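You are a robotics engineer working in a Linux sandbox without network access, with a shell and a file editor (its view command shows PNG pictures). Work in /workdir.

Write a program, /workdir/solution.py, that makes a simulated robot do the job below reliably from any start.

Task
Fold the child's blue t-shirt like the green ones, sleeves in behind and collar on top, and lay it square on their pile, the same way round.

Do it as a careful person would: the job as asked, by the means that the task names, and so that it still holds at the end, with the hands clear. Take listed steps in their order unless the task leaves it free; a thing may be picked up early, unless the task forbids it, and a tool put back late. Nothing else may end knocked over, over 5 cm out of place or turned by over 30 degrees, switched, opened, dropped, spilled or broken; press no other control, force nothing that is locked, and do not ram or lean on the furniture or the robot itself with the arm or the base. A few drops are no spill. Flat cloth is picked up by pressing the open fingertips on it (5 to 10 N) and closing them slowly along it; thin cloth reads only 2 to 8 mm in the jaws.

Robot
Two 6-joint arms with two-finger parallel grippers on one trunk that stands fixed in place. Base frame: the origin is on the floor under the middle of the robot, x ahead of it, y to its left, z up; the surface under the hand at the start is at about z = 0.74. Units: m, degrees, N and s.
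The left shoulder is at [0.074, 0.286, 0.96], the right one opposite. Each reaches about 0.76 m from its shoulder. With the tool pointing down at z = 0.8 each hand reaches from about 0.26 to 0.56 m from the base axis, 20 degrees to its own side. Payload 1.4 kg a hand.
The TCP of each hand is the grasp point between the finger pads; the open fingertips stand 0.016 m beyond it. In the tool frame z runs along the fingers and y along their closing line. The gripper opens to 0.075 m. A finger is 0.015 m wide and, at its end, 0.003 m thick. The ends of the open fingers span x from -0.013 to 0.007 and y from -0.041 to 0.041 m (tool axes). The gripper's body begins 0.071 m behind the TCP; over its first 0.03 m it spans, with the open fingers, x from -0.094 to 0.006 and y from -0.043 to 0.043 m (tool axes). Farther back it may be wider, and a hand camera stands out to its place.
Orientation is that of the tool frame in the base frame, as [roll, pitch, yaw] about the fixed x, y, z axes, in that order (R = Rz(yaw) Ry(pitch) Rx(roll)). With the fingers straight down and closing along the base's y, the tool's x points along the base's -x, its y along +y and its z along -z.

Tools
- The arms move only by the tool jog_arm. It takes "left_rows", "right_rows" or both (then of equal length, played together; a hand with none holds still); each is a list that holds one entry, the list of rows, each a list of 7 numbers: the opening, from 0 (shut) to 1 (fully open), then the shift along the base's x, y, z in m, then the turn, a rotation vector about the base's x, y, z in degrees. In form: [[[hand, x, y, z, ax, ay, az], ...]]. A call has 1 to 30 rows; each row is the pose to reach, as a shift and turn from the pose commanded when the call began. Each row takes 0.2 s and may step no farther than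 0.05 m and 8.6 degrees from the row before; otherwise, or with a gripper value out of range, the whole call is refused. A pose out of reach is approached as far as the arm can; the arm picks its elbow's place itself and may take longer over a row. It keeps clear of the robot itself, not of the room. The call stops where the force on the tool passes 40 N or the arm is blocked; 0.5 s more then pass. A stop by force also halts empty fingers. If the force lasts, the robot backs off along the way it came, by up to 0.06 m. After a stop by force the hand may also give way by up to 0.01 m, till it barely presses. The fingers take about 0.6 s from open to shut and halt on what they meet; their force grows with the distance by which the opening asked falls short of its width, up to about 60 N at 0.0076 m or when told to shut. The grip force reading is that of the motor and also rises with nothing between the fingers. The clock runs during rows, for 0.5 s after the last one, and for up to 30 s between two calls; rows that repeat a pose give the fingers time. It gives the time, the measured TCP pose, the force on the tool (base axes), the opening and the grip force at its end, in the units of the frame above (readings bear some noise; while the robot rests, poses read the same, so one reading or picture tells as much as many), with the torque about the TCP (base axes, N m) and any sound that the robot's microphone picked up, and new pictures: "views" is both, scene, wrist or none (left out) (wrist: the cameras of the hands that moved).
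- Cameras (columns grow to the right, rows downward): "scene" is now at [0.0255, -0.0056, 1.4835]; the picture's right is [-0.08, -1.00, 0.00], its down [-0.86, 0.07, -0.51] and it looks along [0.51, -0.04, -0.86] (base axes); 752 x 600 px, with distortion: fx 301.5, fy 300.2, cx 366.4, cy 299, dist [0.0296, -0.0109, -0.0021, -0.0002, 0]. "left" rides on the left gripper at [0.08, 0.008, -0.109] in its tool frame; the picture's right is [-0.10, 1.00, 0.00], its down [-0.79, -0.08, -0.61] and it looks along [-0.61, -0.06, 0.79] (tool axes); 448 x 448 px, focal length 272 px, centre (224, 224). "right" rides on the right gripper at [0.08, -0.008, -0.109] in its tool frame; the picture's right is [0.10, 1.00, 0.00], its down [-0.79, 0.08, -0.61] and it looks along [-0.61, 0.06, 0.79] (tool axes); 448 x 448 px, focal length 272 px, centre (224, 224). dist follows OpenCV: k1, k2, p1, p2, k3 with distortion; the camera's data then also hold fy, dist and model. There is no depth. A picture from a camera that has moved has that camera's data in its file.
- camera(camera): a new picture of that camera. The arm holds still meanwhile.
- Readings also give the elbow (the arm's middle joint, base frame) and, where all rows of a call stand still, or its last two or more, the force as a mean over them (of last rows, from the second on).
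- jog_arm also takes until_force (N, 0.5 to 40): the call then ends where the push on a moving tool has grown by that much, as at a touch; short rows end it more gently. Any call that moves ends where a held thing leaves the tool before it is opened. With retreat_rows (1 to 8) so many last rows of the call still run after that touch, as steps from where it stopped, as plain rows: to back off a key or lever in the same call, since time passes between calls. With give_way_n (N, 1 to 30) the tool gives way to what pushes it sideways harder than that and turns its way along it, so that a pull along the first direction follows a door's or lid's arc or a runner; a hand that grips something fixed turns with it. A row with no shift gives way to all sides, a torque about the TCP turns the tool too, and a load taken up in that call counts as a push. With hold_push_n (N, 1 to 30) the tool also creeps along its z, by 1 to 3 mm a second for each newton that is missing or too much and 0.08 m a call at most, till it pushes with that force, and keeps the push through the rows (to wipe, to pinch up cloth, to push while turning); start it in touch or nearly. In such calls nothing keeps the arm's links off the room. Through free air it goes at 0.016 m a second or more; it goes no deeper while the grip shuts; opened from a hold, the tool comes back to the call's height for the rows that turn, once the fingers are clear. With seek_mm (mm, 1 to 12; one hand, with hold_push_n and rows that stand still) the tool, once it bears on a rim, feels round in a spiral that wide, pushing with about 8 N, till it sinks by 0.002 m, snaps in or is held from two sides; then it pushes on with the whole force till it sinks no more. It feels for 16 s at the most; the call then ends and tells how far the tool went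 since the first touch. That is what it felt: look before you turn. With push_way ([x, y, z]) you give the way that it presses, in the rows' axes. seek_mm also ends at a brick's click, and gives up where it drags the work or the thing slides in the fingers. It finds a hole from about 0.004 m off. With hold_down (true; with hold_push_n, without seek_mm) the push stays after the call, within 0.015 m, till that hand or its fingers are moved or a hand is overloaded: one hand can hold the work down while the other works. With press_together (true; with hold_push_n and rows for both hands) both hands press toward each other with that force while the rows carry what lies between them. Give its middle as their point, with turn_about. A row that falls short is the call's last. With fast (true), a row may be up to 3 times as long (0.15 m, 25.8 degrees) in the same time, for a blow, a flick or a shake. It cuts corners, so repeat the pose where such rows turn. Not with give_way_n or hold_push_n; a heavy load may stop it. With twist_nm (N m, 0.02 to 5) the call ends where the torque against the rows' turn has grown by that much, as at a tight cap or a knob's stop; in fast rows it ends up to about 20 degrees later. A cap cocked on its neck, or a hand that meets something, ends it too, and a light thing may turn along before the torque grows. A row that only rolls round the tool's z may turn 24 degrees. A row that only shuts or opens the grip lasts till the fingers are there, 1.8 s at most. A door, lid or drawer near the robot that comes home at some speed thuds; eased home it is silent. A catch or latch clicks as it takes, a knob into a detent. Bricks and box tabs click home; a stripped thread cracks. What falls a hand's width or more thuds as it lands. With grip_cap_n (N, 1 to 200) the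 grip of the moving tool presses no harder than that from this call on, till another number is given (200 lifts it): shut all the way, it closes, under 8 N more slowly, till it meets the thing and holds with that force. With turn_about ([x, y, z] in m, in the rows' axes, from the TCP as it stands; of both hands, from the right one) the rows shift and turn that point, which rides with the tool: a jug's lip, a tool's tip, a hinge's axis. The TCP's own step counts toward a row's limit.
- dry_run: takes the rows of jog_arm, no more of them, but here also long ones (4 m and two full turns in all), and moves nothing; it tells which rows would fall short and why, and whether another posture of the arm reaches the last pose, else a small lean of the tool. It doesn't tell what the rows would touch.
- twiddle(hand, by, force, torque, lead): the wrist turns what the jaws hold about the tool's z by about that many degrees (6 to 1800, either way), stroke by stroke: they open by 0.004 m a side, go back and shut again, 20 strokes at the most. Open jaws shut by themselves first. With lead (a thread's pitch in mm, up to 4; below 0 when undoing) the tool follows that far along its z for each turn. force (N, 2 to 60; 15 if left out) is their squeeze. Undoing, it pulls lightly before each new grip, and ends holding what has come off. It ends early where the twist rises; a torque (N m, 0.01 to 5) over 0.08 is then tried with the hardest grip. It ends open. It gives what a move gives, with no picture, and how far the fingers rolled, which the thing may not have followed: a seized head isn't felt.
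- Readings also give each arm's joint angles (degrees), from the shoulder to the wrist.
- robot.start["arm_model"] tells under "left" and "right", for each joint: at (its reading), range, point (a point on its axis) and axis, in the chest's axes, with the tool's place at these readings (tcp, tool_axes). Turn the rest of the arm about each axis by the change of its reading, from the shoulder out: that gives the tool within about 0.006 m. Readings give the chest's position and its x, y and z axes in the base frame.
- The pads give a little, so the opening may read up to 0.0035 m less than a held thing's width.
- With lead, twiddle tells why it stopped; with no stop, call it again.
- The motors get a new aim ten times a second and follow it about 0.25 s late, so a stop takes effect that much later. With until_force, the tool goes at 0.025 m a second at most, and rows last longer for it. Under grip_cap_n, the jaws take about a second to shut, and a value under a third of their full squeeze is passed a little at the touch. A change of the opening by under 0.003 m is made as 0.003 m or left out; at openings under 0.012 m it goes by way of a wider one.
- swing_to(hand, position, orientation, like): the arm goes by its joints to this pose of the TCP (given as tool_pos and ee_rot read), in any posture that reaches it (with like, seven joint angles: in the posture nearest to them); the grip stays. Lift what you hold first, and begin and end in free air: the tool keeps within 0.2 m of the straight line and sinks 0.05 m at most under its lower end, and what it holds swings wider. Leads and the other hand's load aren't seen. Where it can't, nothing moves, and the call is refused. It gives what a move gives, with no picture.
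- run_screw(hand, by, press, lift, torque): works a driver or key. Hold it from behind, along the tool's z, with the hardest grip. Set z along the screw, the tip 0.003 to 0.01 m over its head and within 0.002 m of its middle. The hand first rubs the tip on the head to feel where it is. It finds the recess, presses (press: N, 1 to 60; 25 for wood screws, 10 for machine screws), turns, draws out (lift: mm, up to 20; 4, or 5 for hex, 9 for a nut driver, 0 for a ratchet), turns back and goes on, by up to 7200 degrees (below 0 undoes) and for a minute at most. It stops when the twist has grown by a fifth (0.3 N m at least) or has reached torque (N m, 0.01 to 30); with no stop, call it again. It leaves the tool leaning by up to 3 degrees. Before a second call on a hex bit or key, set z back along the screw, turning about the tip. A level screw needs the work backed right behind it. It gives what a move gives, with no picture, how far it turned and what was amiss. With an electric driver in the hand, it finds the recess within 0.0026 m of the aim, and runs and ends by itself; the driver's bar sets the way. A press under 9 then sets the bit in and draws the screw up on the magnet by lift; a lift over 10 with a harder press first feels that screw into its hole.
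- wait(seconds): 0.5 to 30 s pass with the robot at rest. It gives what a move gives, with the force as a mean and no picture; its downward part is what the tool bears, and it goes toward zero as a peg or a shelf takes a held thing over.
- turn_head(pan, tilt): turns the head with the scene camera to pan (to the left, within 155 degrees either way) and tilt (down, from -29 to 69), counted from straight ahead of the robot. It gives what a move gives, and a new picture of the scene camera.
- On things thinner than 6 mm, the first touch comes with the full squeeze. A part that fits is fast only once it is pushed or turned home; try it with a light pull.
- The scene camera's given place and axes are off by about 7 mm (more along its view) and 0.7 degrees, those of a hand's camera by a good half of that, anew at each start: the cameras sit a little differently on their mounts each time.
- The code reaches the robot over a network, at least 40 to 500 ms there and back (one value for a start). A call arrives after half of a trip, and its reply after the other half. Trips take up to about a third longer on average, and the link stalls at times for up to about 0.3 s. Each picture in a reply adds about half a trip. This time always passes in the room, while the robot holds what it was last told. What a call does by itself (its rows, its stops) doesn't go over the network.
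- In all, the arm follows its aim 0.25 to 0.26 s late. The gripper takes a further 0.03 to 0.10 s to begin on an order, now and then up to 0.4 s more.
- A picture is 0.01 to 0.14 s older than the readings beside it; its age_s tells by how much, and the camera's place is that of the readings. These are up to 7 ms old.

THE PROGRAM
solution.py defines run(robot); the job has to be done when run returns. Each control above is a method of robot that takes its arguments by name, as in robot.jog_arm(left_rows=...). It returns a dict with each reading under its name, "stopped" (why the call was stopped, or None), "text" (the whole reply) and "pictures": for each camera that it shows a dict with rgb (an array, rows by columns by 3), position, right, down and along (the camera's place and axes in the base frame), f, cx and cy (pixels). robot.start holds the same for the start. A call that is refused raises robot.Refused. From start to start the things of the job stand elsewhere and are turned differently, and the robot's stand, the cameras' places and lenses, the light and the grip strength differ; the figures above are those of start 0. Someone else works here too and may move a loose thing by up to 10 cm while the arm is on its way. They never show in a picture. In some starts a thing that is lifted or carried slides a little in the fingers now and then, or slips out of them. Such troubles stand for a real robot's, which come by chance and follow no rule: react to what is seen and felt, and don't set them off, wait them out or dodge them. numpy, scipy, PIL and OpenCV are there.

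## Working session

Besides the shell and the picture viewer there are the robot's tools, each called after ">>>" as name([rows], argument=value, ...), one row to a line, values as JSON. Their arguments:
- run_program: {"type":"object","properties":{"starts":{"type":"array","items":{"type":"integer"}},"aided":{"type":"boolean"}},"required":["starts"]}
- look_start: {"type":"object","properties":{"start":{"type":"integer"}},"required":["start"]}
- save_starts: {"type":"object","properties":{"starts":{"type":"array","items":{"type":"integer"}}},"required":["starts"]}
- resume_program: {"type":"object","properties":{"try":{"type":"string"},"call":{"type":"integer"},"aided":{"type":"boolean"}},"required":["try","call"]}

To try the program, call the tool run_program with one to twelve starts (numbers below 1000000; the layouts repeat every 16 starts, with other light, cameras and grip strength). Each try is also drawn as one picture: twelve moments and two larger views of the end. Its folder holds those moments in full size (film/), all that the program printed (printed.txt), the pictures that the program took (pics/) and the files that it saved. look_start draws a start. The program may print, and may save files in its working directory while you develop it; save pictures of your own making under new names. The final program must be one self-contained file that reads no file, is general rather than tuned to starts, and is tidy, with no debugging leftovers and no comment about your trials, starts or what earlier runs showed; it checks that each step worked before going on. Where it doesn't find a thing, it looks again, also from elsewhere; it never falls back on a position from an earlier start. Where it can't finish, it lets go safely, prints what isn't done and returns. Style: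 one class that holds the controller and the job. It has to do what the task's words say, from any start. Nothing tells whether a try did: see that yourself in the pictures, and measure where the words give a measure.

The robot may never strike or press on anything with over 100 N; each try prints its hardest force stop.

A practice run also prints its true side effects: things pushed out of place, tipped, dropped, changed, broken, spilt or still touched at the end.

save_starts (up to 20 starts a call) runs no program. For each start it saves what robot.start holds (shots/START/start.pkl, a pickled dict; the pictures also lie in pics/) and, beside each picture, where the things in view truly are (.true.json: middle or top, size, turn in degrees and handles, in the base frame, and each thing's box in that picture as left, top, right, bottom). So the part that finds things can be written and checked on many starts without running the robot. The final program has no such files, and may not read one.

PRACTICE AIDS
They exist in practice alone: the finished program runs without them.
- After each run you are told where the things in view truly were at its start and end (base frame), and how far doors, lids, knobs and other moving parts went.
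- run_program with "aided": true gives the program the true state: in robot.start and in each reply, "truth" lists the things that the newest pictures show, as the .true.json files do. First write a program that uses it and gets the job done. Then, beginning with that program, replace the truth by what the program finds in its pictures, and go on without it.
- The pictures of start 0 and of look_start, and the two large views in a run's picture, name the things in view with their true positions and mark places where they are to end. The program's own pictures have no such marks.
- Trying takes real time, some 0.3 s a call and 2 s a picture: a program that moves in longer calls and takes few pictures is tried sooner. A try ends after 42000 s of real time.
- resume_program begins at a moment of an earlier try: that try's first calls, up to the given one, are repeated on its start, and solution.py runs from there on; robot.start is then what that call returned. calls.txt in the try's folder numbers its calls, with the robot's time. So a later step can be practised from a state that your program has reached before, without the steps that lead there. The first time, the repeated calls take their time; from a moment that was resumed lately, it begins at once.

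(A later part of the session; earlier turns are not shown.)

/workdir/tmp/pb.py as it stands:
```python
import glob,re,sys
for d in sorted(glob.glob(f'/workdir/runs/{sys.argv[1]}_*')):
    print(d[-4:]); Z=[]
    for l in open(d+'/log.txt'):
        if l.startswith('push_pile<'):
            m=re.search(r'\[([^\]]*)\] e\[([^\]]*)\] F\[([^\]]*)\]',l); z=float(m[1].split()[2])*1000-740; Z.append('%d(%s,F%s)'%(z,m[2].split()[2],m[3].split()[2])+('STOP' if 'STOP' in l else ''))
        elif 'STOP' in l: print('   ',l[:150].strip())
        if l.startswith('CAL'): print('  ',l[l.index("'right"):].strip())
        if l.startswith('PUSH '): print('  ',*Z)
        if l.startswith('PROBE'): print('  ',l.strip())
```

```bash
cd /workdir; ls; wc -l src/*; cat src/g_pile.py
```

```text
__pycache__
dev
pics
runs
shots
solution.py
solution_066.py
solution_068.py
solution_069.py
src
src_033
src_034
src_035
src_039
src_040
src_042
src_045
src_046
src_052
src_054
src_058
src_059
src_061
src_066
src_067b
src_068
src_069
start0
tmp
  149 src/a_head.py
  275 src/b_arms.py
  248 src/c_sight.py
  153 src/d_fit.py
  186 src/e_spread.py
  162 src/f_fold.py
  317 src/g_pile.py
   89 src/h_job.py
    4 src/z_run.py
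 1583 total

    # ---------------------------------------------------------------- the pile

    def sight_pile(self, expected):
        """Looks for the pile. An arm that hides a part of it is swung away for a second picture, which fills the gap."""
        self.survey()
        place = expected or self.find_pile(self.cam)
        for hand in HANDS:
            if place and place.centre[0] < 0.32 and SIDE[hand] * place.centre[1] > 0.42:
                tip = at(ARM_BASE[hand] + 0.62 * unit(-35 * SIDE[hand]), 0.98)
                self.move({hand: [(tip, tool(-35 * SIDE[hand], 50))]})
                cloth = (self.green(self.cam) | self.blue(self.cam))[..., None]
                self.cam = dict(self.cam, rgb=np.where(cloth, self.cam["rgb"], self.look()["rgb"]))
                self.rest(hand)
        return self.follow_cargo(expected) or self.find_pile(self.cam, expected) or expected

    def blue_over(self, place):
        """The blue that shows on and around a pile at that place."""
        return self.blue({"rgb": self.top_view(self.cam, *place, PILE_BOX + 0.06, PILE_TOP + 0.018, 0.004)})

    def follow_cargo(self, expected):
        """Where the pile has gone, to judge by the shirt that was laid on it; None if that doesn't ride on it."""
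        def mismatch(place):
            return np.mean(self.blue_over(place) ^ self.cargo) + abs(place.heading - expected.heading) / 3000

        if self.cargo is None or (outline := self.outline(self.cam, PILE_TOP + 0.018)) is None:
            return None
        best = Place(self.resample(outline, 100).mean(axis=0), expected.heading)
        for shift, twists in ((0.015, range(-90, 91, 10)), (0.008, (-5, 0, 5)), (0.004, (-3, 0, 3)), (0.002, (-1, 0, 1))):
            best = min((Place(best.centre + [x, y], best.heading + twist)
                        for x, y in itertools.product((-shift, 0, shift), repeat=2) for twist in twists), key=mismatch)
        return best if mismatch(best) < 0.2 else None

    def watch_pile(self):
        """Finds the pile. Where someone else has moved it, its home moves along."""
        found = self.sight_pile(self.pile)
        shift, twist = found.centre - self.pile.centre, wrap(found.heading - self.pile.heading)
        if norm(shift) > 0.03:
            self.home = Place(self.home.centre + shift, self.home.heading + twist)
        self.pile = found

    def covers_pile(self, points, margin=0.0):
        """Which points lie over the pile."""
        return (np.abs((points - self.pile.centre) @ axes(self.pile.heading)) < PILE_BOX / 2 + margin).all(axis=-1)

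    def route(self, goal, outline):
        """Places, a short step apart, that take the pile to the goal: on the table, in reach and clear of the outline.

        The pile turns only while it slides, so a turn on the spot becomes a small detour.
        """
        start = np.r_[self.pile.centre, self.pile.heading]
        end = np.r_[goal.centre, start[2] + wrap(goal.heading - start[2])]
        least = min(0.006 * abs(end[2] - start[2]), 0.2)
        span = max(norm(end[:2] - start[:2]), least, 0.01)
        bends = (start + end) / 2 + self.random.uniform(-1, 1, (1500, 1, 3)) * [0.5, 0.5, 80] * span
        bends[0] = (start + end) / 2
        share = np.linspace(0, 1, math.ceil(span / 0.08) + 1)[1:, None]
        paths = np.concatenate([start + (bends - start) * share, bends + (end - bends) * share], axis=1)
        centres = paths[..., :2]
        reach = from_arms(centres)
        trouble = np.maximum.reduce([min(0.1, self.room(goal.centre)) - self.room(centres), reach - 0.63, 0.24 - reach])
        if outline is not None:
            local = (self.resample(outline, 60) - centres[:, :, None]) @ [1, 1j] * np.exp(-1j * np.radians(paths[..., 2:]))
            gaps = np.maximum(np.abs(local.real) - PILE_BOX[0] / 2, np.abs(local.imag) - PILE_BOX[1] / 2)
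            trouble = np.maximum(trouble, 0.3 * (0.04 - gaps.min(axis=2)))
        legs = np.array([bends[:, 0] - start, end - bends[:, 0]])
        length = norm(legs * [1, 1, 0.002]).sum(axis=0) + 2 * np.maximum(least - norm(legs[..., :2]).sum(axis=0), 0)
        return [Place(p[:2], p[2]) for p in paths[np.argmin(length + 30 * np.maximum(trouble, 0).sum(axis=1))]]

    def sliding_way(self, hand, stages, spot, twist):
        """Poses of a hand that presses on a spot of the pile and leads it through the stages, as far as it can."""
        way, spot = [], (spot - self.pile.centre) @ axes(self.pile.heading)
        for before, (centre, heading) in zip(stages[:1] + stages, stages):
            lead = 0.02 * (centre - before.centre) / max(norm(centre - before.centre), 0.01)
            place = at(centre + axes(heading) @ spot + lead, PILE_TOP)
            heading += twist + np.clip(heading - stages[0].heading, -7, 7)
            frame = self.leant(hand, place, tool(heading), 4, heading)
            if self.slack(hand, place, frame) < 1 or self.underside(frame) < 0 or self.clearance({hand: (place, frame)}) < 0:
                break
            way.append((self.pressed(hand, place, 10), frame))
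        return way

    def slide_pile(self, goal):
        """Slides the bare pile under the open fingertips as far as one hand can; gives where it should be.

        A firm press near its middle, one finger behind the other, keeps the shirts from shifting on each other.
        """
        stages, options = [self.pile] + self.route(goal, self.outline(self.cam)), []
        for hand, twist, nearer in itertools.product(HANDS, range(-180, 180, 15), (0, 0.02, 0.04)):
            spot = self.pile.centre - nearer * unit(self.azimuth(hand, self.pile.centre))
            if len(way := self.sliding_way(hand, stages, spot, twist)) > 1:
                awkward = np.mean([abs(wrap(bearing(b[1][:, 1]) - bearing(b[0] - a[0]), 180))
                                   + 0.5 * abs(self.joints(hand, *b)[0][5]) for a, b in zip(way, way[1:])])
                options.append((awkward / 200 + 20 * nearer - 2 * len(way) / len(stages), hand, spot, way))
        if not options:
            return None
        _, hand, spot, way = min(options, key=lambda option: option[0])
        top, frame, (end, last) = at(spot, PILE_TOP), way[0][1], way[-1]
        if not self.move({hand: self.way_to(hand, top, frame, 1.0)}) or self.has_moved(self.green):
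            return None
        self.move({hand: [(self.pressed(hand, top, 0), frame, None, 2), (*way[0], None, 4)] + way[1:]
                   + [(end, last, None, 2), (at(end, top[2] + 0.04), last)]}, 0.018)
        return stages[len(way) - 1]

    @staticmethod
    def plan_push(start, goal, style):
        """The push in that style which takes the pile nearest to the goal."""
        shift, wanted = goal.centre - start.centre, wrap(goal.heading - start.heading)
        face = round(wrap(bearing(shift) - start.heading - wanted / 2) / 90)
        slant, length = wrap(bearing(shift) - start.heading - 90 * face), max(norm(shift), 0.001)
        twist = np.clip(np.clip(0.8 * wanted, 2 * (slant - SLANT), 2 * (slant + SLANT)), wanted - 14, wanted + 14)
        twist = np.clip(twist, -230 * length, 230 * length)
        depth, span, lever = PILE_BOX[face % 2] / 2, PILE_BOX[1 - face % 2] / 2 - 0.05, 0.012 * math.radians(twist) / length
        aside = np.clip(-depth * math.tan(math.radians(np.clip(slant - twist / 2, -SLANT, SLANT))) - lever, -span, span)
        way = start.heading + 90 * face - math.degrees(math.atan((aside + lever) / depth))
        arc = shift @ unit(way + twist / 2) / np.sinc(twist / 360)
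        return Push([Place(start.centre + arc * share * np.sinc(twist * share / 360) * unit(way + twist * share / 2),
                           start.heading + twist * share) for share in np.linspace(0, 1, 7)], face % 4, aside, style)

    def pushing_way(self, places, face, aside, style):
        """A hand, its way there and its poses with the open fingertips at the lowest shirt's edge; or None."""
        z = TABLE + 0.01 + 0.002 * min(len(self.jammed), 3)
        for hand in HANDS:
            poses = []
            for (centre, heading), back in zip(places[:1] + places + places[-1:], [0.035] + [0] * len(places) + [0.03]):
                inward = heading + 90 * face
                tip = at(centre + axes(inward) @ [-PILE_BOX[face % 2] / 2 - 0.005 - back, aside], z)
                frame = self.leant(hand, tip, tool(inward + style.facing, style.lean), 2, inward + style.facing)
                if (self.slack(hand, tip, frame) < 0 or self.underside(frame) < -0.006
                        or frame[:2, 2] @ unit(inward) < (-0.3 if style.facing else 0.5)):
                    break
                poses.append((tip, frame))
            else:
                over = self.way_to(hand, poses[0][0] + 0.05 * UP, poses[0][1], 1.0)
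                if self.fits(self.rows({hand: over + poses})):
                    return hand, over, poses
        return None

    def choose_push(self, goal):
        """The first of one or two pushes that take the loaded pile to the goal, or None.

        They keep it off the table's edge and the mounting plate, and don't leave it amiss far out: there it would be stuck.
        """
        def miss(place):
            return max(norm(place.centre - goal.centre) / 0.015, abs(wrap(place.heading - goal.heading)) / 15)

        def cramped(place):
            return max(0.13 - self.room(place.centre), 0.16 - norm(np.maximum(np.abs(place.centre) - PLATE[:2], 0)), 0)

        def squeeze(pushes):
            return max(cramped(place) for push in pushes for place in push.places) - cramped(self.pile)

        def helps(pushes):
            end = pushes[-1].places[-1]
            stranded = from_arms(end.centre) > 0.53 > from_arms(self.pile.centre) and miss(end) > 2.2
            return miss(end) < miss(self.pile) - 0.3 and squeeze(pushes) < cramped(goal) + 0.03 and not stranded

        def cost(pushes):
            return (max(miss(pushes[-1].places[-1]), 1) + 50 * squeeze(pushes)
                    + sum(push.style.cost + self.jammed.count(push.face)
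                          + 2 * norm(push.places[-1].centre - push.places[0].centre) for push in pushes))

        plans = [[self.plan_push(self.pile, goal, style)] for style in PUSH_STYLES]
        for first, second in list(itertools.product(PUSH_STYLES, repeat=2)) * 1000:
            x, y, twist = self.random.uniform(-1, 1, 3) * [0.25, 0.25, 70]
            push = self.plan_push(self.pile, Place((self.pile.centre + goal.centre) / 2 + [x, y], self.pile.heading + twist), first)
            if norm(push.places[-1].centre - self.pile.centre) > 0.025:
                plans.append([push, self.plan_push(push.places[-1], goal, second)])
        ranked, refused = sorted(filter(helps, plans), key=cost), []
        for push, *later in (plan for k, plan in enumerate(ranked) if k < 600 or k % 4 == 0 or len(plan) == 1):
            if refused.count((push.face, push.style)) > 8 or not all(self.pushing_way(*p) for p in [push, *later]):
                continue
            hand, over, poses = self.pushing_way(*push)
            if self.is_free({hand: over + poses}):
                return push
            refused.append((push.face, push.style))
        return None

    def feel_table(self, hand, tip, frame):
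        """Touches the table under the tip; gives how much higher than expected it reads in this posture."""
        spot = at(tip, TABLE)
        if self.room(tip[:2]) < 0.01 or not self.move({hand: [(tip, frame), (self.pressed(hand, spot, 6), frame, None, 3)]}):
            return 0.0
        level = self.tip(hand)[2] - TABLE
        return level if abs(level) < 0.012 else 0.0

    def push_pile(self, goal):
        """Pushes the loaded pile toward the goal; gives where it should be.

        A long curve ends half way, for a look. Friction holds the hand up while the arm reaches out, so its height
        is set right after each stretch.
        """
        if not (push := self.choose_push(goal)):
            return None
        if abs(push.places[-1].heading - self.pile.heading) > 45:
            push = push._replace(places=push.places[:4])
        hand, over, (*poses, (end, _)) = self.pushing_way(*push)
        if not self.move({hand: over}) or self.has_moved(self.blue):
            return None
        level, lift, reached = self.feel_table(hand, *poses[0]), 0.002, self.pile
        for place, a, b in zip(push.places, poses, poses[1:]):
            outward = self.joints(hand, *b)[0][1] > self.joints(hand, *a)[0][1]
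            lift = np.clip(lift, -0.01 if outward else -0.002, 0.004)
            if not self.move({hand: [(tip + (level + lift) * UP, frame) for tip, frame in (a, b)]}, until_force=30):
                self.jammed.append(push.face)
                break
            lift, reached = lift + level + end[2] - self.tip(hand)[2], place
            level *= math.exp(-norm(b[0] - a[0]) / 0.25)
        end, frame = self.aim[hand][0] + end - poses[-1][0], self.aim[hand][1]
        self.move({hand: [(end + 0.02 * UP, frame), (end + 0.1 * UP, frame)]}, 0.025)
        return reached

    def bring_pile(self, goal, miss):
        """Moves the pile toward goal() till miss() is under 1, looking after each move; tells whether it came near."""
        self.watch_pile()
        for moves in range(10):
            if miss() < np.clip(0.8 + 0.1 * moves, 1, 1.5):
                break
            if expected := (self.push_pile if self.is_loaded(self.cam, self.pile) else self.slide_pile)(goal()):
                self.pile = self.sight_pile(expected)
            else:
                self.watch_pile()
        return miss() < 1.6

    def park_pile(self):
        """Takes the pile out of the room that the shirt needs."""
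        side = np.sign(self.origin[1] if abs(self.origin[1]) > 0.05 else self.pile.centre[1])

        def miss():
            along, across = (self.pile.centre - self.origin) @ axes(self.heading)
            half = np.abs(axes(self.pile.heading - self.heading)) @ PILE_BOX / 2
            return min(0.28 + half[1] - side * across, 0.13 + along + half[0]) / 0.02

        def goal():
            centre = self.spot((self.pile.centre - self.origin) @ unit(self.heading), 0.39 * side)
            room = self.room(centre)
            return Place(centre + unit(self.heading) * np.clip(2 * (np.clip(room, 0.13, 0.55) - room), -0.4, 0.15),
                         self.heading)

        return self.bring_pile(goal, miss)

    def fetch_pile(self, packet, length):
        """Slides the pile to just in front of the folded shirt, the same way round."""
        goal = Place(packet.centre - unit(packet.heading) * (length / 2 + PILE_BOX[0] / 2 + 0.04), packet.heading)

        def miss():
            ahead, aside = (self.pile.centre - goal.centre) @ axes(goal.heading)
            return max(ahead / 0.012, -ahead / 0.025, abs(aside) / 0.03, abs(wrap(self.pile.heading - goal.heading)) / 10)

        return self.room(goal.centre) > 0.03 and self.bring_pile(lambda: goal, miss)

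    def return_pile(self):
        """Brings the pile back to where it lay at first.

        Far out, only its near edges can be pushed. So a big turn is begun in the middle of the workplace,
        and the aim errs toward the near end.
        """
        def goal():
            centre, heading = self.home
            if from_arms(centre) < 0.6:
                return self.home
            if abs(twist := wrap(heading - self.pile.heading)) > 70:
                return Place(self.spot(0.16), heading - math.copysign(45, twist))
            return Place(centre - math.copysign(0.018, centre @ unit(heading)) * unit(heading), heading)

        def miss():
            return max(norm(self.pile.centre - self.home.centre) / 0.025, abs(wrap(self.pile.heading - self.home.heading)) / 19)

        return self.bring_pile(goal, miss)

    def draw_on(self, outline, packet, miss):
        """Takes the folded shirt by the corners of its fold and draws it over the pile; tells whether it held."""
        along, across = axes(packet.heading).T
        start, width = self.near_edge(outline, packet.heading, 1, 0.008 + 0.005 * miss)
        poses, gap = self.corner_poses(start, packet.heading, width - 0.04, 90), width - 0.036
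        ahead, heading = unit(self.pile.heading), self.pile.heading
        end = self.pile.centre + axes(heading) @ ((start - packet.centre) @ axes(packet.heading) + [0.007, 0])
        way = self.chain([self.facing(middle, z, heading, gap, 90) for middle, z, heading in (
            (start, TABLE + 0.03, packet.heading), (start - 0.04 * along, PILE_TOP + 0.075, packet.heading),
            (end + 0.17 * ahead, PILE_TOP + 0.135, heading), (end + 0.11 * ahead, PILE_TOP + 0.13, heading),
            (end + 0.05 * ahead, PILE_TOP + 0.09, heading), (end + 0.003 * ahead, PILE_TOP + 0.035, heading),
            (end, PILE_TOP + 0.012, heading))])
        if not (self.pinch(poses, 0.7, 4) and self.carry(way, 0.027)):
            return self.put_down()
        self.let_go({hand: 0.02 * SIDE[hand] * across - 0.005 * ahead for hand in HANDS}, 0.45)
        return True

    def stack(self, heading):
        """Gets the folded shirt onto the pile; tells whether it was drawn on."""
        for miss in range(3):
            if (outline := self.survey(TABLE + 0.012)) is None or self.covers_pile(outline, -0.02).any():
                return False
            packet, size = self.measure(outline, heading)
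            if size.max() > 0.28 or abs(packet.heading - self.heading) > 22 or not self.fetch_pile(packet, size[0]):
                return False
            if (outline := self.survey(TABLE + 0.012)) is None:
                return False
            seen = self.measure(outline, heading)[0]
            if norm(seen.centre - packet.centre) < 0.015 and self.draw_on(outline, seen, miss):
                moved = self.has_moved(self.green)
                self.survey()
                if moved:
                    self.pile = self.find_pile(self.cam, self.pile) or self.pile
                self.cargo = self.blue_over(self.pile)
                return True
        return False

    def misplacement(self):
        """Under 1 if the shirt lies square on the pile, edge over edge and collar over collar."""
        outlines = [self.outline(self.cam, PILE_TOP + z) for z in (0.005, 0.018)]
        if outlines[0] is None:
            return np.inf
        local = (np.array(outlines) - self.pile.centre) @ axes(self.pile.heading) + SETBACK
        edges = np.c_[local.max(axis=1), -local.min(axis=1)].min(axis=0) - np.tile(FOLDED / 2, 2)
        askew = abs(self.measure(outlines[0], self.pile.heading)[0].heading - self.pile.heading)
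        collar = abs(self.collar_offset(self.resample(local[0], 600)))
        return max(edges.max() / 0.017, -edges.min() / 0.022, askew / 8, collar / 0.021)
```

```bash
cd /workdir; cat src/a_head.py src/b_arms.py src/h_job.py src/z_run.py
```

```text
"""Folds the blue t-shirt and lays it on the pile of green ones."""
import itertools
import math
import re
from collections import namedtuple

import cv2
import numpy as np
from scipy.ndimage import map_coordinates
from scipy.optimize import least_squares
from scipy.spatial.transform import Rotation

HANDS = ("left", "right")
SIDE = {"left": 1, "right": -1}
OTHER = {"left": "right", "right": "left"}
ARM_BASE = {"left": np.array([0.06, 0.3]), "right": np.array([0.06, -0.3])}
PLATE = np.array([0.15, 0.41, 0.885])
TABLE = 0.74
PILE_TOP = TABLE + 0.042
UP = np.array([0.0, 0.0, 1.0])
FINGERTIP = np.array([-0.003, 0.0, 0.016])
WRIST = np.array([-0.044, 0.0, -0.1663])
JAW = 0.075
# How far from its base an arm pinches well.
REACH = 0.66
# Balls (tool frame, radius) that cover fingers, gripper body, wrist and hand camera.
HAND_BALLS = np.array([
    [-0.004, 0, 0.004, 0.018], [-0.02, 0, -0.04, 0.04], [-0.044, 0, -0.085, 0.06],
    [-0.044, 0, -0.13, 0.035], [-0.044, 0, -0.166, 0.04], [0.085, 0, -0.112, 0.022],
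    [0.04, 0, -0.12, 0.012]])
BODY_CORNERS = np.array([[x, y, -0.071] for x in (-0.094, 0.006) for y in (-0.043, 0.043)])

# The shirt lying flat, as (toward the hem, across). One half: neck point, sleeve top, sleeve bottom, armpit, hem corner.
HALF_PATTERN = np.array([[-0.21, 0.05], [-0.122, 0.236], [-0.038, 0.197], [-0.045, 0.152], [0.213, 0.15]])
PATTERN = np.r_[HALF_PATTERN, HALF_PATTERN[::-1] * [1, -1], [[-0.195, 0]]]
NECK, SLEEVE, CUFF, ARMPIT, HEM = ([k, 9 - k] for k in range(5))
FOLD_COST = 0.12
HANG = 1.19
# Length and width of the box round the pile, and how far behind its middle that of the shirts' outline lies.
PILE_BOX = np.array([0.229, 0.189])
SETBACK = np.array([0.006, 0.0])
# Length and width of one folded shirt, and how far from the middle the sides are folded to give that width.
FOLDED = np.array([0.217, 0.181])
SIDE_FOLD = 0.081
# How far toward the collar a sleeve's end is laid, and how far beyond the hem the shoulders.
SLEEVE_UP = 0.02
OVERLAP = 0.028
# The colour that a picture as a whole is balanced to.
WARM_GREY = np.float32([1.03, 1.0, 0.9])
VIEWS = [(0, 58), (-25, 62), (25, 62), (0, 45)]
# Postures of the left hand, like those of the work, that are shown to the camera: x, y, heading and lean.
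POSTURES = [(0.48, 0.45, 10, 0), (0.66, 0.4, -10, 45), (0.66, 0.28, -30, 45), (0.66, 0.25, -60, 50), (0.5, 0.08, -90, 30),
            (0.3, 0.04, -90, 65), (0.48, 0.1, -70, 0), (0.34, 0.24, -10, 0), (0.3, 0.34, -10, 15), (0.54, 0.28, 90, 30)]
# Hangs to spread the shirt in one attempt, the flaw accepted in each attempt, and seconds after which the last begins.
TURNS = 18
ALLOWED_FLAWS = (1.0, 1.0, 1.0, 1.1, 1.1, 1.2, np.inf, np.inf)
PATIENCE = 2700

# The middle of a folded shirt and the bearing of its collar.
Place = namedtuple("Place", "centre heading")
# The places along which the pile is pushed, the edge that is pushed, where along it, and how the hand is held.
Push = namedtuple("Push", "places face aside style")
# The hand's heading against the push, its lean, and a cost.
Style = namedtuple("Style", "facing lean cost")
PUSH_STYLES = (Style(180, -10, 0.3), Style(0, 37, 0.9))
# The greatest slant of a push at which the fingertips don't slip along the pile's edge.
SLANT = 5


def norm(v):
    return np.linalg.norm(v, axis=-1)


def unit(degrees):
    return np.array([math.cos(math.radians(degrees)), math.sin(math.radians(degrees))])


def axes(heading):
    """Columns along and across the heading."""
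    return np.c_[unit(heading), unit(heading + 90)]


def bearing(v):
    return math.degrees(math.atan2(v[1], v[0]))


def wrap(degrees, period=360):
    return (degrees + period / 2) % period - period / 2


def at(p, z):
    return np.array([p[0], p[1], z])


def from_arms(p):
    """How far a place lies from the nearer arm's base."""
    return np.minimum(*(norm(p - base) for base in ARM_BASE.values()))


def turn(axis, degrees):
    return cv2.Rodrigues(np.multiply(axis, math.radians(degrees)))[0]


def tool(heading=0.0, lean=0.0):
    """Fingers down, leant toward the heading and closing across it."""
    return turn(UP, heading) @ turn([0, 1, 0], -lean) @ np.diag([-1.0, 1, -1])


def project(cam, points):
    d = np.asarray(points, float) - cam["position"]
    z = np.maximum(d @ np.array(cam["along"]), 1e-3)
    x, y = d @ np.array(cam["right"]) / z, d @ np.array(cam["down"]) / z
    if "dist" in cam:
        k1, k2, p1, p2, k3 = cam["dist"]
        r2 = np.minimum(x * x + y * y, 4)
        g = 1 + k1 * r2 + k2 * r2 ** 2 + k3 * r2 ** 3
        x, y = (x * g + 2 * p1 * x * y + p2 * (r2 + 2 * x * x),
                y * g + p1 * (r2 + 2 * y * y) + 2 * p2 * x * y)
    return np.stack([cam["cx"] + cam["f"] * x, cam["cy"] + cam.get("fy", cam["f"]) * y], -1)


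def on_plane(cam, pixels, z):
    lens = np.array([[cam["f"], 0, cam["cx"]], [0, cam.get("fy", cam["f"]), cam["cy"]], [0, 0, 1.0]])
    xy = cv2.undistortPoints(np.asarray(pixels, float).reshape(-1, 1, 2), lens,
                             np.array(cam.get("dist", np.zeros(5)), float)).reshape(-1, 2)
    ray = xy[:, :1] * cam["right"] + xy[:, 1:] * cam["down"] + cam["along"]
    length = (z - cam["position"][2]) / np.minimum(ray[:, 2], -0.05)
    return (cam["position"] + ray * length[:, None])[:, :2]


class ShirtFolder:
    """Controller and job."""

    def __init__(self, robot):
        self.robot = robot
        self.reading = robot.start
        self.opening = {hand: 1.0 for hand in HANDS}
        self.joint_error = {hand: np.zeros(6) for hand in HANDS}
        self.camera_error = np.zeros(6)
        self.aim = {hand: self.pose(hand) for hand in HANDS}
        self.cam = self.cast = None
        self.table = self.pile = self.home = self.cargo = None
        self.origin = self.front = None
        self.heading = 0.0
        self.released = {hand: np.zeros(2) for hand in HANDS}
        self.missed, self.jammed = [], []
        self.refused_lays = 0
        self.random = np.random.default_rng(0)

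    # ---------------------------------------------------------------- arm model

    @staticmethod
    def azimuth(hand, p):
        return bearing(np.asarray(p)[:2] - ARM_BASE[hand])

    @staticmethod
    def joints(hand, tip, frame):
        """The six joint angles for a fingertip pose, and how far the arm is stretched."""
        x, y, z = (tip + frame @ (WRIST - FINGERTIP) - at(ARM_BASE[hand], 0.96)).tolist()
        swing = math.atan2(y, x)
        c, s = math.cos(swing), math.sin(swing)
        out, across, up = (np.array([[c, s, 0], [-s, c, 0], [0, 0, 1]]) @ frame).tolist()
        yaw, pitch = math.asin(max(-1, min(1, across[2]))), math.atan2(out[2], -up[2])
        c, s = math.cos(pitch), math.sin(pitch)
        roll = math.atan2(c * out[1] + s * up[1], -c * out[0] - s * up[0])
        r, h = math.hypot(x, y) - 0.02 - 0.074 * s, z + 0.074 * c
        stretch, upper, fore = math.hypot(r, h), 0.264, 0.2522
        d, line = max(0.05, min(stretch, upper + fore - 1e-6)), math.atan2(r, h)
        shoulder = line - math.acos((upper ** 2 + d * d - fore ** 2) / (2 * upper * d))
        elbow = line + math.acos((fore ** 2 + d * d - upper ** 2) / (2 * fore * d)) + 0.2402 - shoulder
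        return np.degrees([swing, shoulder, elbow, math.pi - pitch - shoulder - elbow, yaw, roll]), stretch

    def converted(self, hand, pose, way):
        """A pose as the motors read it turned into the true one (way 1), or the reverse (way -1)."""
        q = self.joints(hand, *pose[:2])[0] + way * self.joint_error[hand]
        slopes, lengths = np.radians([90, q[1], q[1] + q[2], q[1:4].sum()]) - [0, 0, 0.2402, 0], [0.02, 0.264, 0.2522, 0.074]
        frame = tool(q[0], 180 - q[1:4].sum()) @ turn([1, 0, 0], -q[4]) @ turn(UP, q[5])
        wrist = at(ARM_BASE[hand] + np.sin(slopes) @ lengths * unit(q[0]), 0.96 + np.cos(slopes) @ lengths)
        return wrist + frame @ (FINGERTIP - WRIST), frame, *pose[2:]

    def slack(self, hand, tip, frame):
        """About how many degrees a pose lies inside the arm's limits."""
        q, stretch = self.joints(hand, tip, frame)
        q, longest = q - self.joint_error[hand], 0.512 - 0.0007 * max(self.joint_error[hand][2], 0)
        return min((longest - stretch) * 500, 140 - abs(q[0]), 118 - q[1], q[1] + 88, 170 - q[2],
                   88 - abs(q[3]), 80 - abs(q[4]), 118 - abs(q[5]))

    def leant(self, hand, tip, frame, margin=4, heading=None):
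        """The frame, leant (outward, or toward a heading) no more than it takes to reach the tip."""
        axis = at(unit((self.azimuth(hand, tip) if heading is None else heading) - 90), 0)
        best, most = frame, -np.inf
        for lean in sorted(range(-60, 111, 2), key=lambda a: abs(a - 0.1)):
            candidate = turn(axis, lean) @ frame
            slack = self.slack(hand, tip, candidate)
            if slack >= margin:
                return candidate
            if slack > most:
                best, most = candidate, slack
        return best

    def balls(self, hand, tip, frame):
        """Balls that cover the hand and the arm."""
        q, _ = self.joints(hand, tip, frame)
        out = at(unit(q[0]), 0)

        def link(degrees):
            return out * np.sin(np.radians(degrees)) + UP * np.cos(np.radians(degrees))

        shoulder = at(ARM_BASE[hand], 0.96) + 0.02 * out
        elbow = shoulder + 0.264 * link(q[1])
        crook = elbow + 0.06 * link(q[1] + q[2] - 90)
        wrist = crook + 0.245 * link(q[1] + q[2])
        centres = tip + (HAND_BALLS[:, :3] - FINGERTIP) @ frame.T
        arm = [(centres[4] + 0.045 * link(q[1:4].sum() - 90), 0.04), (wrist, 0.048), (elbow, 0.05),
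               ((elbow + shoulder) / 2, 0.04)] + [(wrist + (crook - wrist) * k / 4, 0.04) for k in (1, 2, 3, 4)]
        return np.r_[np.c_[centres, HAND_BALLS[:, 3]], [[*centre, radius] for centre, radius in arm]]

    def clearance(self, poses):
        """The least room between the arms, the robot's mounting plate and the table."""
        left, right = (self.balls(hand, at(tip, max(tip[2], TABLE)), frame)
                       for hand, (tip, frame, *_) in {**self.aim, **poses}.items())
        both = np.r_[left[1:9], right[1:9]]
        arms = (norm(left[:, None, :3] - right[None, :, :3]) - left[:, None, 3] - right[None, :, 3]).min()
        plate = norm(np.maximum(np.abs(both[:, :3] - (PLATE[2] - 0.015) * UP) - at(PLATE, 0.015), 0)) - both[:, 3]
        rear = np.r_[left[4:9], right[4:9]]
        return min(arms - 0.02, plate.min(), (rear[:, 2] - rear[:, 3]).min() - TABLE)

    @staticmethod
    def underside(frame):
        """How far above the fingertips the gripper's body and the camera stay."""
        return ((HAND_BALLS[2:, :3] - FINGERTIP) @ frame[2] - HAND_BALLS[2:, 3]).min()

    @staticmethod
    def nudged(tip, frame):
        """A tip in the air, shifted a little where the hand would graze the table or the mounting plate."""
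        centres, radii = tip + (HAND_BALLS[2:, :3] - FINGERTIP) @ frame.T, HAND_BALLS[2:, 3]
        apart = norm(np.maximum(np.abs(centres[:, 1:] - [0, PLATE[2] - 0.015]) - [PLATE[1], 0.015], 0))
        ahead = (PLATE[0] + np.sqrt(np.abs(radii ** 2 - apart ** 2)) - centres[:, 0])[apart < radii].max(initial=0)
        up = TABLE - (centres[2:, 2] - radii[2:]).min()
        return tip + np.clip([ahead, 0, up], 0, 0.02) * (tip[2] > TABLE + 0.005)

    # ---------------------------------------------------------------- moving

    def pose(self, hand):
        """Where the fingertips truly are, and the tool's frame."""
        frame = Rotation.from_euler("xyz", self.reading[hand + "_ee_rot"], degrees=True).as_matrix()
        return self.converted(hand, (self.reading[hand + "_tool_pos"] + frame @ FINGERTIP, frame), 1)

    def tip(self, hand):
        return self.pose(hand)[0]

    def holds(self, hand):
        return self.opening[hand] == 0 and 0.0008 < self.reading[hand + "_gripper_width"] < 0.025

    def between(self, hand, a, b, share):
        """A pose on the way from a to b; big turns go round the way that the wrist can."""
        change = Rotation.from_matrix(b[1] @ a[1].T).as_rotvec(degrees=True)
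        if norm(change) > 90:
            ends = [self.joints(hand, *pose[:2])[0][5] for pose in (a, b)]
            middle = self.joints(hand, (a[0] + b[0]) / 2, turn(change, 0.5) @ a[1])[0][5]
            if abs(middle - np.mean(ends)) > 100:
                change *= 1 - 360 / norm(change)
        return a[0] + (b[0] - a[0]) * share, turn(change, share) @ a[1], b[2]

    def rows(self, ways, step=0.044):
        """Cuts ways, lists of (tip, frame[, opening[, rows]]) for each hand, into reachable rows."""
        def count(a, b, shift, degrees):
            change = np.degrees(Rotation.from_matrix(b[1] @ a[1].T).magnitude())
            return math.ceil(max(norm(b[0] - a[0] - (b[1] - a[1]) @ FINGERTIP) / shift, change / degrees, 1))

        def split(a, b):
            if all(count(self.converted(hand, a[hand], -1), self.converted(hand, b[hand], -1), 0.0495, 8.5) == 1
                   for hand in ways):
                return [b]
            middle = {hand: self.between(hand, a[hand], b[hand], 0.5) for hand in ways}
            return split(a, middle) + split(middle, b)

        rows = [{hand: (*self.aim[hand], self.opening[hand]) for hand in ways}]
        for stage in zip(*ways.values()):
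            start, goal, least = rows[-1], {}, 1
            for hand, (tip, frame, *more) in zip(ways, stage):
                opening = more[0] if more and more[0] is not None else start[hand][2]
                goal[hand] = (np.asarray(tip, float), self.leant(hand, tip, frame, 2), opening)
                least = max([least] + more[1:])
            n = max([least] + [count(start[hand], goal[hand], step, 8) for hand in ways])
            for k in range(1, n + 1):
                row = {}
                for hand in ways:
                    tip, frame, opening = self.between(hand, start[hand], goal[hand], k / n)
                    frame = self.leant(hand, tip, frame, 1)
                    row[hand] = (self.nudged(tip, frame), frame, opening)
                rows += split(rows[-1], row)
        return rows[1:]

    def orders(self, rows):
        """The rows as the robot takes them."""
        orders = {}
        for hand in rows[0]:
            (tip0, frame0), table, last = self.converted(hand, self.aim[hand], -1), [], np.zeros(3)
            for tip, frame, opening in (self.converted(hand, row[hand], -1) for row in rows):
                change = Rotation.from_matrix(frame @ frame0.T).as_rotvec(degrees=True)
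                last = change * (1 - 360 / norm(change)) if norm(change - last) > 180 else change
                table.append([float(opening), *(tip - tip0 - (frame - frame0) @ FINGERTIP).tolist(), *last.tolist()])
            orders[hand + "_rows"] = [table]
        return orders

    def move(self, ways, step=0.044, **options):
        """Plays the ways, less than half a turn in each call; tells whether the arms got through them."""
        rows = self.rows(ways, step)
        while rows:
            batch = list(itertools.takewhile(
                lambda row: all(np.trace(row[hand][1] @ self.aim[hand][1].T) > -0.9 for hand in row), rows[:30]))
            orders, rows = self.orders(batch), rows[len(batch):]
            for hand, (tip, frame, opening) in batch[-1].items():
                self.aim[hand], self.opening[hand] = (tip, frame), opening
            self.reading = self.robot.jog_arm(**orders, **options)
            short = re.search(r"out of reach.*?row (\d+)", self.reading["text"])
            if self.reading["stopped"] or short and int(short[1]) < len(batch):
                for hand in ways:
                    self.aim[hand] = self.pose(hand)
                    if (width := self.reading[hand + "_gripper_width"]) > 0.012:
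                        self.opening[hand] = min(1.0, width / JAW)
                return False
        return True

    @staticmethod
    def rest_pose(hand):
        return np.array([0.2, 0.55 * SIDE[hand], 0.98]), tool(60 * SIDE[hand], 10)

    def way_to_rest(self, hand, tip, frame):
        high = max(tip[2] + 0.01, 0.87)
        middle, turned, _ = self.between(hand, (at(tip, high), frame, 0), (*self.rest_pose(hand), 0), 0.5)
        middle[0] = max(middle[0], 0.32)
        return [(at(tip, high), frame), (middle, turned), self.rest_pose(hand)]

    def rest(self, *hands):
        """Takes the hands up and out of the scene camera's view, one by one if they are in each other's way."""
        for group in [hands] + [[hand] for hand in hands] * 4:
            group = [hand for hand in group if norm(self.aim[hand][0] - self.rest_pose(hand)[0]) > 0.03]
            if group:
                self.move({hand: self.way_to_rest(hand, *self.aim[hand]) for hand in group})
        for hand in hands:
            if norm(self.tip(hand) - self.aim[hand][0]) > 0.006:
                self.aim[hand] = self.pose(hand)

    def fits(self, rows):
        """Whether the rows are in reach and keep the arms off the table, the mounting plate and each other."""
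        return all(self.clearance(row) > -0.01 and min(self.slack(hand, *row[hand][:2]) for hand in row) > -1
                   for row in rows)

    def is_free(self, ways):
        """Whether the ways fit, and the robot agrees that it can follow them."""
        rows = self.rows(ways)
        if not self.fits(rows):
            return False
        stride = math.ceil(len(rows) / 29)
        sample = rows[stride - 1:-1:stride] + rows[-1:]
        try:
            return "fall short" not in self.robot.dry_run(**self.orders(sample))["text"]
        except self.robot.Refused:
            return False

    def grips(self, hand, p, heading, strictness):
        """Poses that pinch at p with level fingertips, with their costs, best first.

        The jaws should close across the heading; the strictness tells how much it matters which way round the hand is.
        """
        tip, found = at(p, TABLE), []
        for way, lean in itertools.product(self.azimuth(hand, p) + np.arange(-110, 111, 10), (0, 24)):
            frame = self.leant(hand, tip + 0.02 * UP, tool(way, lean), 5, way)
            camera = tip + frame @ (HAND_BALLS[5, :3] - FINGERTIP)
            if self.slack(hand, tip, frame) > 2 and camera[2] - HAND_BALLS[5, 3] > TABLE + 0.003:
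                cost = abs(wrap(way - heading, 180)) + strictness * abs(way - heading) + 40 * (1 + frame[2, 2])
                found.append((cost, (tip, frame)))
        return sorted(found, key=lambda grip: grip[0])

    def way_to(self, hand, tip, frame, opening):
        near, turned, _ = self.between(hand, (*self.aim[hand], opening), (tip, frame, opening), 0.8)
        middle, halfway, _ = self.between(hand, (*self.aim[hand], opening), (tip, frame, opening), 0.45)
        high = max(0.89, tip[2] + 0.1)
        return [(np.maximum(middle, [0.32, -1, high]), halfway, opening),
                (np.maximum(near, [min(0.28, tip[0]), -1, high]), turned),
                (tip + 0.07 * UP, frame), (tip + 0.02 * UP, frame)]

    def pressed(self, hand, tip, push):
        """Where to aim so that the soft arm presses on the tip's place with about that force."""
        depth = push * norm(tip[:2] - ARM_BASE[hand]) / 170
        return tip - at(unit(self.azimuth(hand, tip)), 0) * (0.65 * depth + 0.004) + UP * (0.003 - depth)

    def can_pinch(self, poses, then):
        """Whether the hands can pinch at the poses and go on along their ways."""
        return self.is_free({hand: self.way_to(hand, tip, frame, 0.5) + [(self.pressed(hand, tip, 5), frame, None, 3)]
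                             + then[hand] for hand, (tip, frame) in poses.items()})

    def pinch(self, poses, opening=0.5, push=5.0):
        """Presses the open fingertips on the cloth and shuts them slowly along it; tells whether all hands hold."""
        ways = {hand: self.way_to(hand, tip, frame, opening) for hand, (tip, frame) in poses.items()}
        if (not self.move(ways) or any(norm(self.tip(hand) - self.aim[hand][0]) > 0.02 for hand in poses)
                or self.has_moved(self.blue)):
            return False
        for hand, (tip, frame) in poses.items():
            widths = [opening] * 2 + [opening * max(k, 0) / 6 for k in range(6, -2, -1)]
            ways[hand] = [(self.pressed(hand, tip, 0), frame, None, 3), (self.pressed(hand, tip, push / 2), frame)] + [
                (self.pressed(hand, tip, push) + 0.0025 * UP * (k % 2), frame, width) for k, width in enumerate(widths)]
        return self.move(ways) and all(map(self.holds, poses))

    def carry(self, ways, step=0.044):
        """Moves what the hands hold; tells whether they got through with it."""
        return self.move(ways, step) and all(map(self.holds, ways))

    def let_go(self, sweeps, opening=0.22):
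        """Opens a little, strokes the cloth's edge flat along each hand's sweep and goes to rest.

        Above that spot the jaws open wide, so that a thick bunch can't stay wedged in them.
        """
        ways = {}
        for hand, sweep in sweeps.items():
            tip, frame = self.aim[hand]
            end, loose = tip + at(sweep, 0.002), np.clip(4 * self.reading[hand + "_gripper_width"] / JAW, opening, 0.7)
            above, *away = self.way_to_rest(hand, end, frame)
            ways[hand] = [(tip, frame, loose, 2), (end, frame, None, 2), above, (*above, 1.0, 3), *away]
            self.released[hand] = tip[:2]
        self.move(ways)
        self.rest(*sweeps)

    # ---------------------------------------------------------------- the job

    def look_around(self):
        """Turns the head till the shirt and the pile are well in view; tells whether they are."""
        self.rest(*HANDS)
        for pan, tilt in VIEWS:
            self.reading = self.robot.turn_head(pan=pan, tilt=tilt)
            if self.survey() is not None and (pile := self.home or self.find_pile(self.cam)):
                aside = bearing(pile.centre)
                if abs(aside - pan) > 55:
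                    self.reading = self.robot.turn_head(pan=aside - math.copysign(55, aside - pan), tilt=tilt)
                    self.survey()
                return True
        return False

    def prepare(self):
        """Finds the shirt, the pile and the table; tells whether all are there."""
        if not self.look_around():
            return False
        self.calibrate()
        self.home = self.pile = self.sight_pile(None)
        if (outline := self.survey()) is None or not self.pile:
            return False
        self.table = self.find_table(self.cam, outline.mean(axis=0))
        self.choose_workplace()
        return True

    def spread(self):
        """Hangs and lays the shirt till it lies flat, back up and collar near; gives outline, neck and heading.

        After the hands have changed over, a sleeve that doesn't show in full lies under the shirt and would stick out.
        The longer the hem isn't caught, the more the choice of corners is left to chance.
        """
        before, state, fruitless = None, None, 0
        for turns_left in range(TURNS, -1, -1):
            self.park_pile()
            if (outline := self.survey()) is None or self.room(outline).max() < 0:
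                break
            if state == "laid" and not self.shows_print(self.cam):
                neck, heading, flaw = self.fit_flat(outline, before == "turned")
                if flaw < 1 + 0.1 * self.refused_lays:
                    self.refused_lays = 0
                    return outline, neck, heading
                self.refused_lays += 1
            if turns_left:
                before, state = state, self.turn_over(outline, state, 0.01 + 0.05 * max(fruitless - 4, 0))
                fruitless = 0 if state else fruitless + 1
        return None

    def attempt(self, allowed):
        """Spreads, folds and stacks the shirt, as long as its flaw is allowed; gives that flaw, or None if it broke off."""
        if not (flat := self.spread()) or (heading := self.fold(*flat)) is None:
            return None
        outline = self.survey(TABLE + 0.018)
        if outline is None or self.flaw(outline, heading, TABLE) > 1.25 * allowed or not self.stack(heading):
            return None
        if (outline := self.outline(self.cam, PILE_TOP + 0.012)) is None:
            return None
        flaw = max(self.misplacement(), self.flaw(outline, self.pile.heading, PILE_TOP))
        if flaw > allowed:
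            return None
        self.return_pile()
        return flaw if self.follow_cargo(self.pile) else None

    def work(self):
        """Does the job; gives what is left undone."""
        if not self.prepare():
            return ["the blue shirt, the green pile or their table was not found"]
        undone = ["the shirt does not lie folded on the pile"]
        for allowed in ALLOWED_FLAWS:
            last = self.reading["t"] > PATIENCE
            if (flaw := self.attempt(np.inf if last else allowed)) is not None:
                undone = [] if flaw <= 1 else ["the shirt does not lie neat and square on the pile"]
            if flaw is not None or last or not self.look_around():
                break
        return undone + ([] if self.return_pile() else ["the pile is not back in its place"])

    def run(self):
        """Does the job, ends with the hands empty and clear, and prints what isn't done."""
        try:
            undone = self.work()
        except self.robot.Refused as refusal:
            undone = [f"the job was broken off, as the robot refused a call: {refusal}"]
            self.aim = {hand: self.pose(hand) for hand in HANDS}
            self.put_down()
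        self.rest(*HANDS)
        for line in undone:
            print("Not done:", line)


def run(robot):
    ShirtFolder(robot).run()
```

```bash
cd /workdir; cat dev/x3.py; echo ------; cat dev/pb.py; echo ------; cat dev/chk8.py; echo -----; cat dev/hdr.py | head -60; cat dev/final.py
```

```text
logged('feel_table'); logged('choose_push')
def run(robot):
    j=begin(robot,J)
    try:
        j.prepare(); print('PARK',j.park_pile()); side=-1 if j.origin[1]>0.05 else 1
        def away(q):
          for _ in range(2):
            O=j.survey(); c=O.mean(axis=0)
            if norm(c-q)<0.12: break
            h=min(HANDS,key=lambda h:max(norm(c-ARM_BASE[h]),norm(q-ARM_BASE[h]))); fr=j.leant(h,at(c,0.76),tool(j.azimuth(h,c))); fq=tool(j.azimuth(h,q))
            j.pinch({h:(at(c,0.755),fr)},0.7,3); j.move({h:[(at(c,0.95),fr),(at(q,0.93),fq),(at(q,0.8),fq)]}); j.let_go({h:np.zeros(2)},0.8)
        away(j.spot(0.3,0.42) if abs(j.origin[1])<0.05 else np.array([0.45,0.0]) if side>0 else np.array([0.72,0.42]))
        tw=[-12,0,8][int(j.camera_error[0]*1e7)%3]
        j.fetch_pile(Place(j.spot(0.32),j.heading+tw),0.22)
        j.is_loaded=lambda c,p: sys._getframe(1).f_code.co_name=='bring_pile'
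        j.return_pile(); j.rest(*HANDS); print('END',j.pile,j.home)
    except Exception: print(traceback.format_exc())
------
"""pb.py RUN: pushes with heights and the shift between the green shirts"""
import glob,re,sys,numpy as np
def place(l):
    m=re.findall(r'centre=\(\[\s*(\S+?)\s*,\s*(\S+?)\s*\]\), heading=(\S+?)\)',l); return [np.array([float(a)*1000,float(b)*1000,float(c)]).round().astype(int) for a,b,c in m]
for d in sorted(glob.glob(f'/workdir/runs/{sys.argv[1]}_*')):
    print(d.split('start')[1]); Z=[]; sh=None; pend=None
    for l in open(d+'/log.txt'):
        if m:=re.search(r'pic\d+ truth.*(\[\(\[.*)$',l):
            g=eval(m[1]); sh=np.round([*(np.subtract(g[0][0],g[1][0])*1000),g[0][1]-g[1][1]]).astype(int) if len(g)==2 else None
        if l.startswith('CHOOSE_PUSH'): m=re.search(r'face=(\d).*facing=(\d+)',l); Z=[m[1]+'ab'[m[2]=='0'] if m else 'NONE']
        if l.startswith('FEEL_TABLE'): Z.append('L%d'%round(float(l.split()[1])*1000))
        if l.startswith('push_pile<'):
            m=re.search(r'\|(.) \[([^\]]*)\] e\[([^\]]*)\] F\[([^\]]*)\]',l); z=float(m[2].split()[2])*1000-740
            Z.append(('%d'%z+('/F%s'%m[4].split()[2] if int(m[4].split()[2])>5 else '') if z<50 else m[1])+('STOP' if 'STOP' in l else ''))
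        elif 'STOP' in l or 'Trace' in l: print('   ',l[:150].strip())
        if l.startswith('PUSH_PILE'): pend=place(l)[-1]
        if l.startswith('SIGHT_PILE'):
            if pend is not None: print('  ',seen,*Z[:-1],'err',place(l)[0]-pend,'shear',sh); pend=None
            seen=place(l)[0]
        if l.startswith('END'): p=place(l); print('   END',p[0]-p[1])
------
"""noisy pushes home: LAYOUT N SEED"""
import sys,time; sys.path.insert(0,'/workdir/dev'); from lib import *; import mock
src=open('/workdir/dev/chk7.py').read(); exec(src[src.index('PILES='):src.index('for lay in')])
rng=np.random.default_rng(int(sys.argv[3]) if len(sys.argv)>3 else 1)
class N(S):
    def move(s,*a,**k): return ShirtFolder.move(s,*a[:2])
    def choose_push(s,g): r=ShirtFolder.choose_push(s,g); s.log.append('%d%s%s'%(r.face,'ab'[r.style.facing==0],s.pushing_way(*r)[0][0]) if r else '-'); return r
    def push_pile(s,g):
        r=ShirtFolder.push_pile(s,g)
        if r:
            d=r.centre-s.pile.centre; tw=wrap(r.heading-s.pile.heading); k=min(1,0.4+norm(d)/0.2); drift=np.array([-0.04*norm(d),0.00045*tw*(lay==5)])
            r=Place(r.centre+axes(bearing(d))@drift+k*rng.normal(0,0.01,2),r.heading+k*rng.normal(0,5)); s.least=min(s.least,s.room(r.centre))
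            if len(sys.argv)>4: print('    ',s.log[-1],r.centre,round(r.heading))
        return r
for lay in map(int,sys.argv[1].split(',')):
  pic=load([f for f in sorted(glob.glob('/workdir/runs/0[45][026]_*/p001*')) if int(f.split('start')[1].split('/')[0])%16==lay][-1])
  for k in range(int(sys.argv[2])):
    r=mock.Robot(0,lambda s,c:pic); s=N(r); s.log=[]; s.least=1; s.O=j.outline(pic); s.survey(); s.table=table=j.find_table(pic,s.O.mean(axis=0)) if k==0 else table; s.choose_workplace(); s.random=rng
    tw=np.clip(rng.normal(-8*(lay==5)+5*(lay==1),9),-24,24); p=Place(s.spot(0.32,0)-0.26*unit(s.heading+tw*.8)+rng.normal(0,0.015,2),s.heading+tw)
    s.home=Place(np.array(PILES[lay]),H[lay]+90.); s.pile=p; s.top=True
    t=time.time(); ok=s.return_pile(); print(lay,p.centre,round(p.heading),ok,round(norm(s.pile.centre-s.home.centre)*1000),round(wrap(s.pile.heading-s.home.heading)),'room',round(s.room(p.centre)*1000),round(s.least*1000),*s.log,round(time.time()-t),flush=True)
-----
import traceback
class J(ShirtFolder):
    def plan_hold(j,O,a,b):
        r=super().plan_hold(O,a,b); K=getattr(j.robot,'K',np.zeros((5,3))); print('   plan',a[0],b[0],bool(r),[int(np.argmin(norm(K[:,:2]-c[0]))) for c in (a,b)],[round(float(norm(K[:,:2]-c[0]).min()),3) for c in (a,b)]); return r
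    def calibrate(j):
        super().calibrate(); print('CAL',j.camera_error*1000,j.joint_error)
    def show_hand(j,h):
        r=super().show_hand(h); j.__dict__.setdefault('background',{})[h]=r; return r
    def choose_workplace(j):
        super().choose_workplace(); print('TABLE',j.table,j.origin,j.heading)
        for h,r in j.background.items(): print('RES',h,np.array([norm(project(j.cam,t+f@pt)-px) for po,pt,px in r for t,f in[j.converted(h,po,1)]]).round(1))
def logged(name,args=False):
    f=getattr(ShirtFolder,name)
    def g(j,*a):
        r=f(j,*a); print(name.upper(),[x for x in a if not callable(x) and (not isinstance(x,np.ndarray) or x.size<4)] if args else '',r if not isinstance(r,np.ndarray) else r.shape); return r
    setattr(J,name,g)
for n in('turn_over','fit_flat','fold_sides','fold_collar','flaw','misplacement','attempt','stack','draw_on','fetch_pile','return_pile','sight_pile','drag_in'): logged(n)
for n in('fold_over','push_pile','slide_pile'): logged(n,True)
import glob
parts=[open(f).read().strip('\n') for f in sorted(glob.glob('/workdir/src/[a-z]_*.py'))]
open('/workdir/solution.py','w').write('\n\n'.join(parts[:-1])+'\n\n\n'+parts[-1]+'\n')
```

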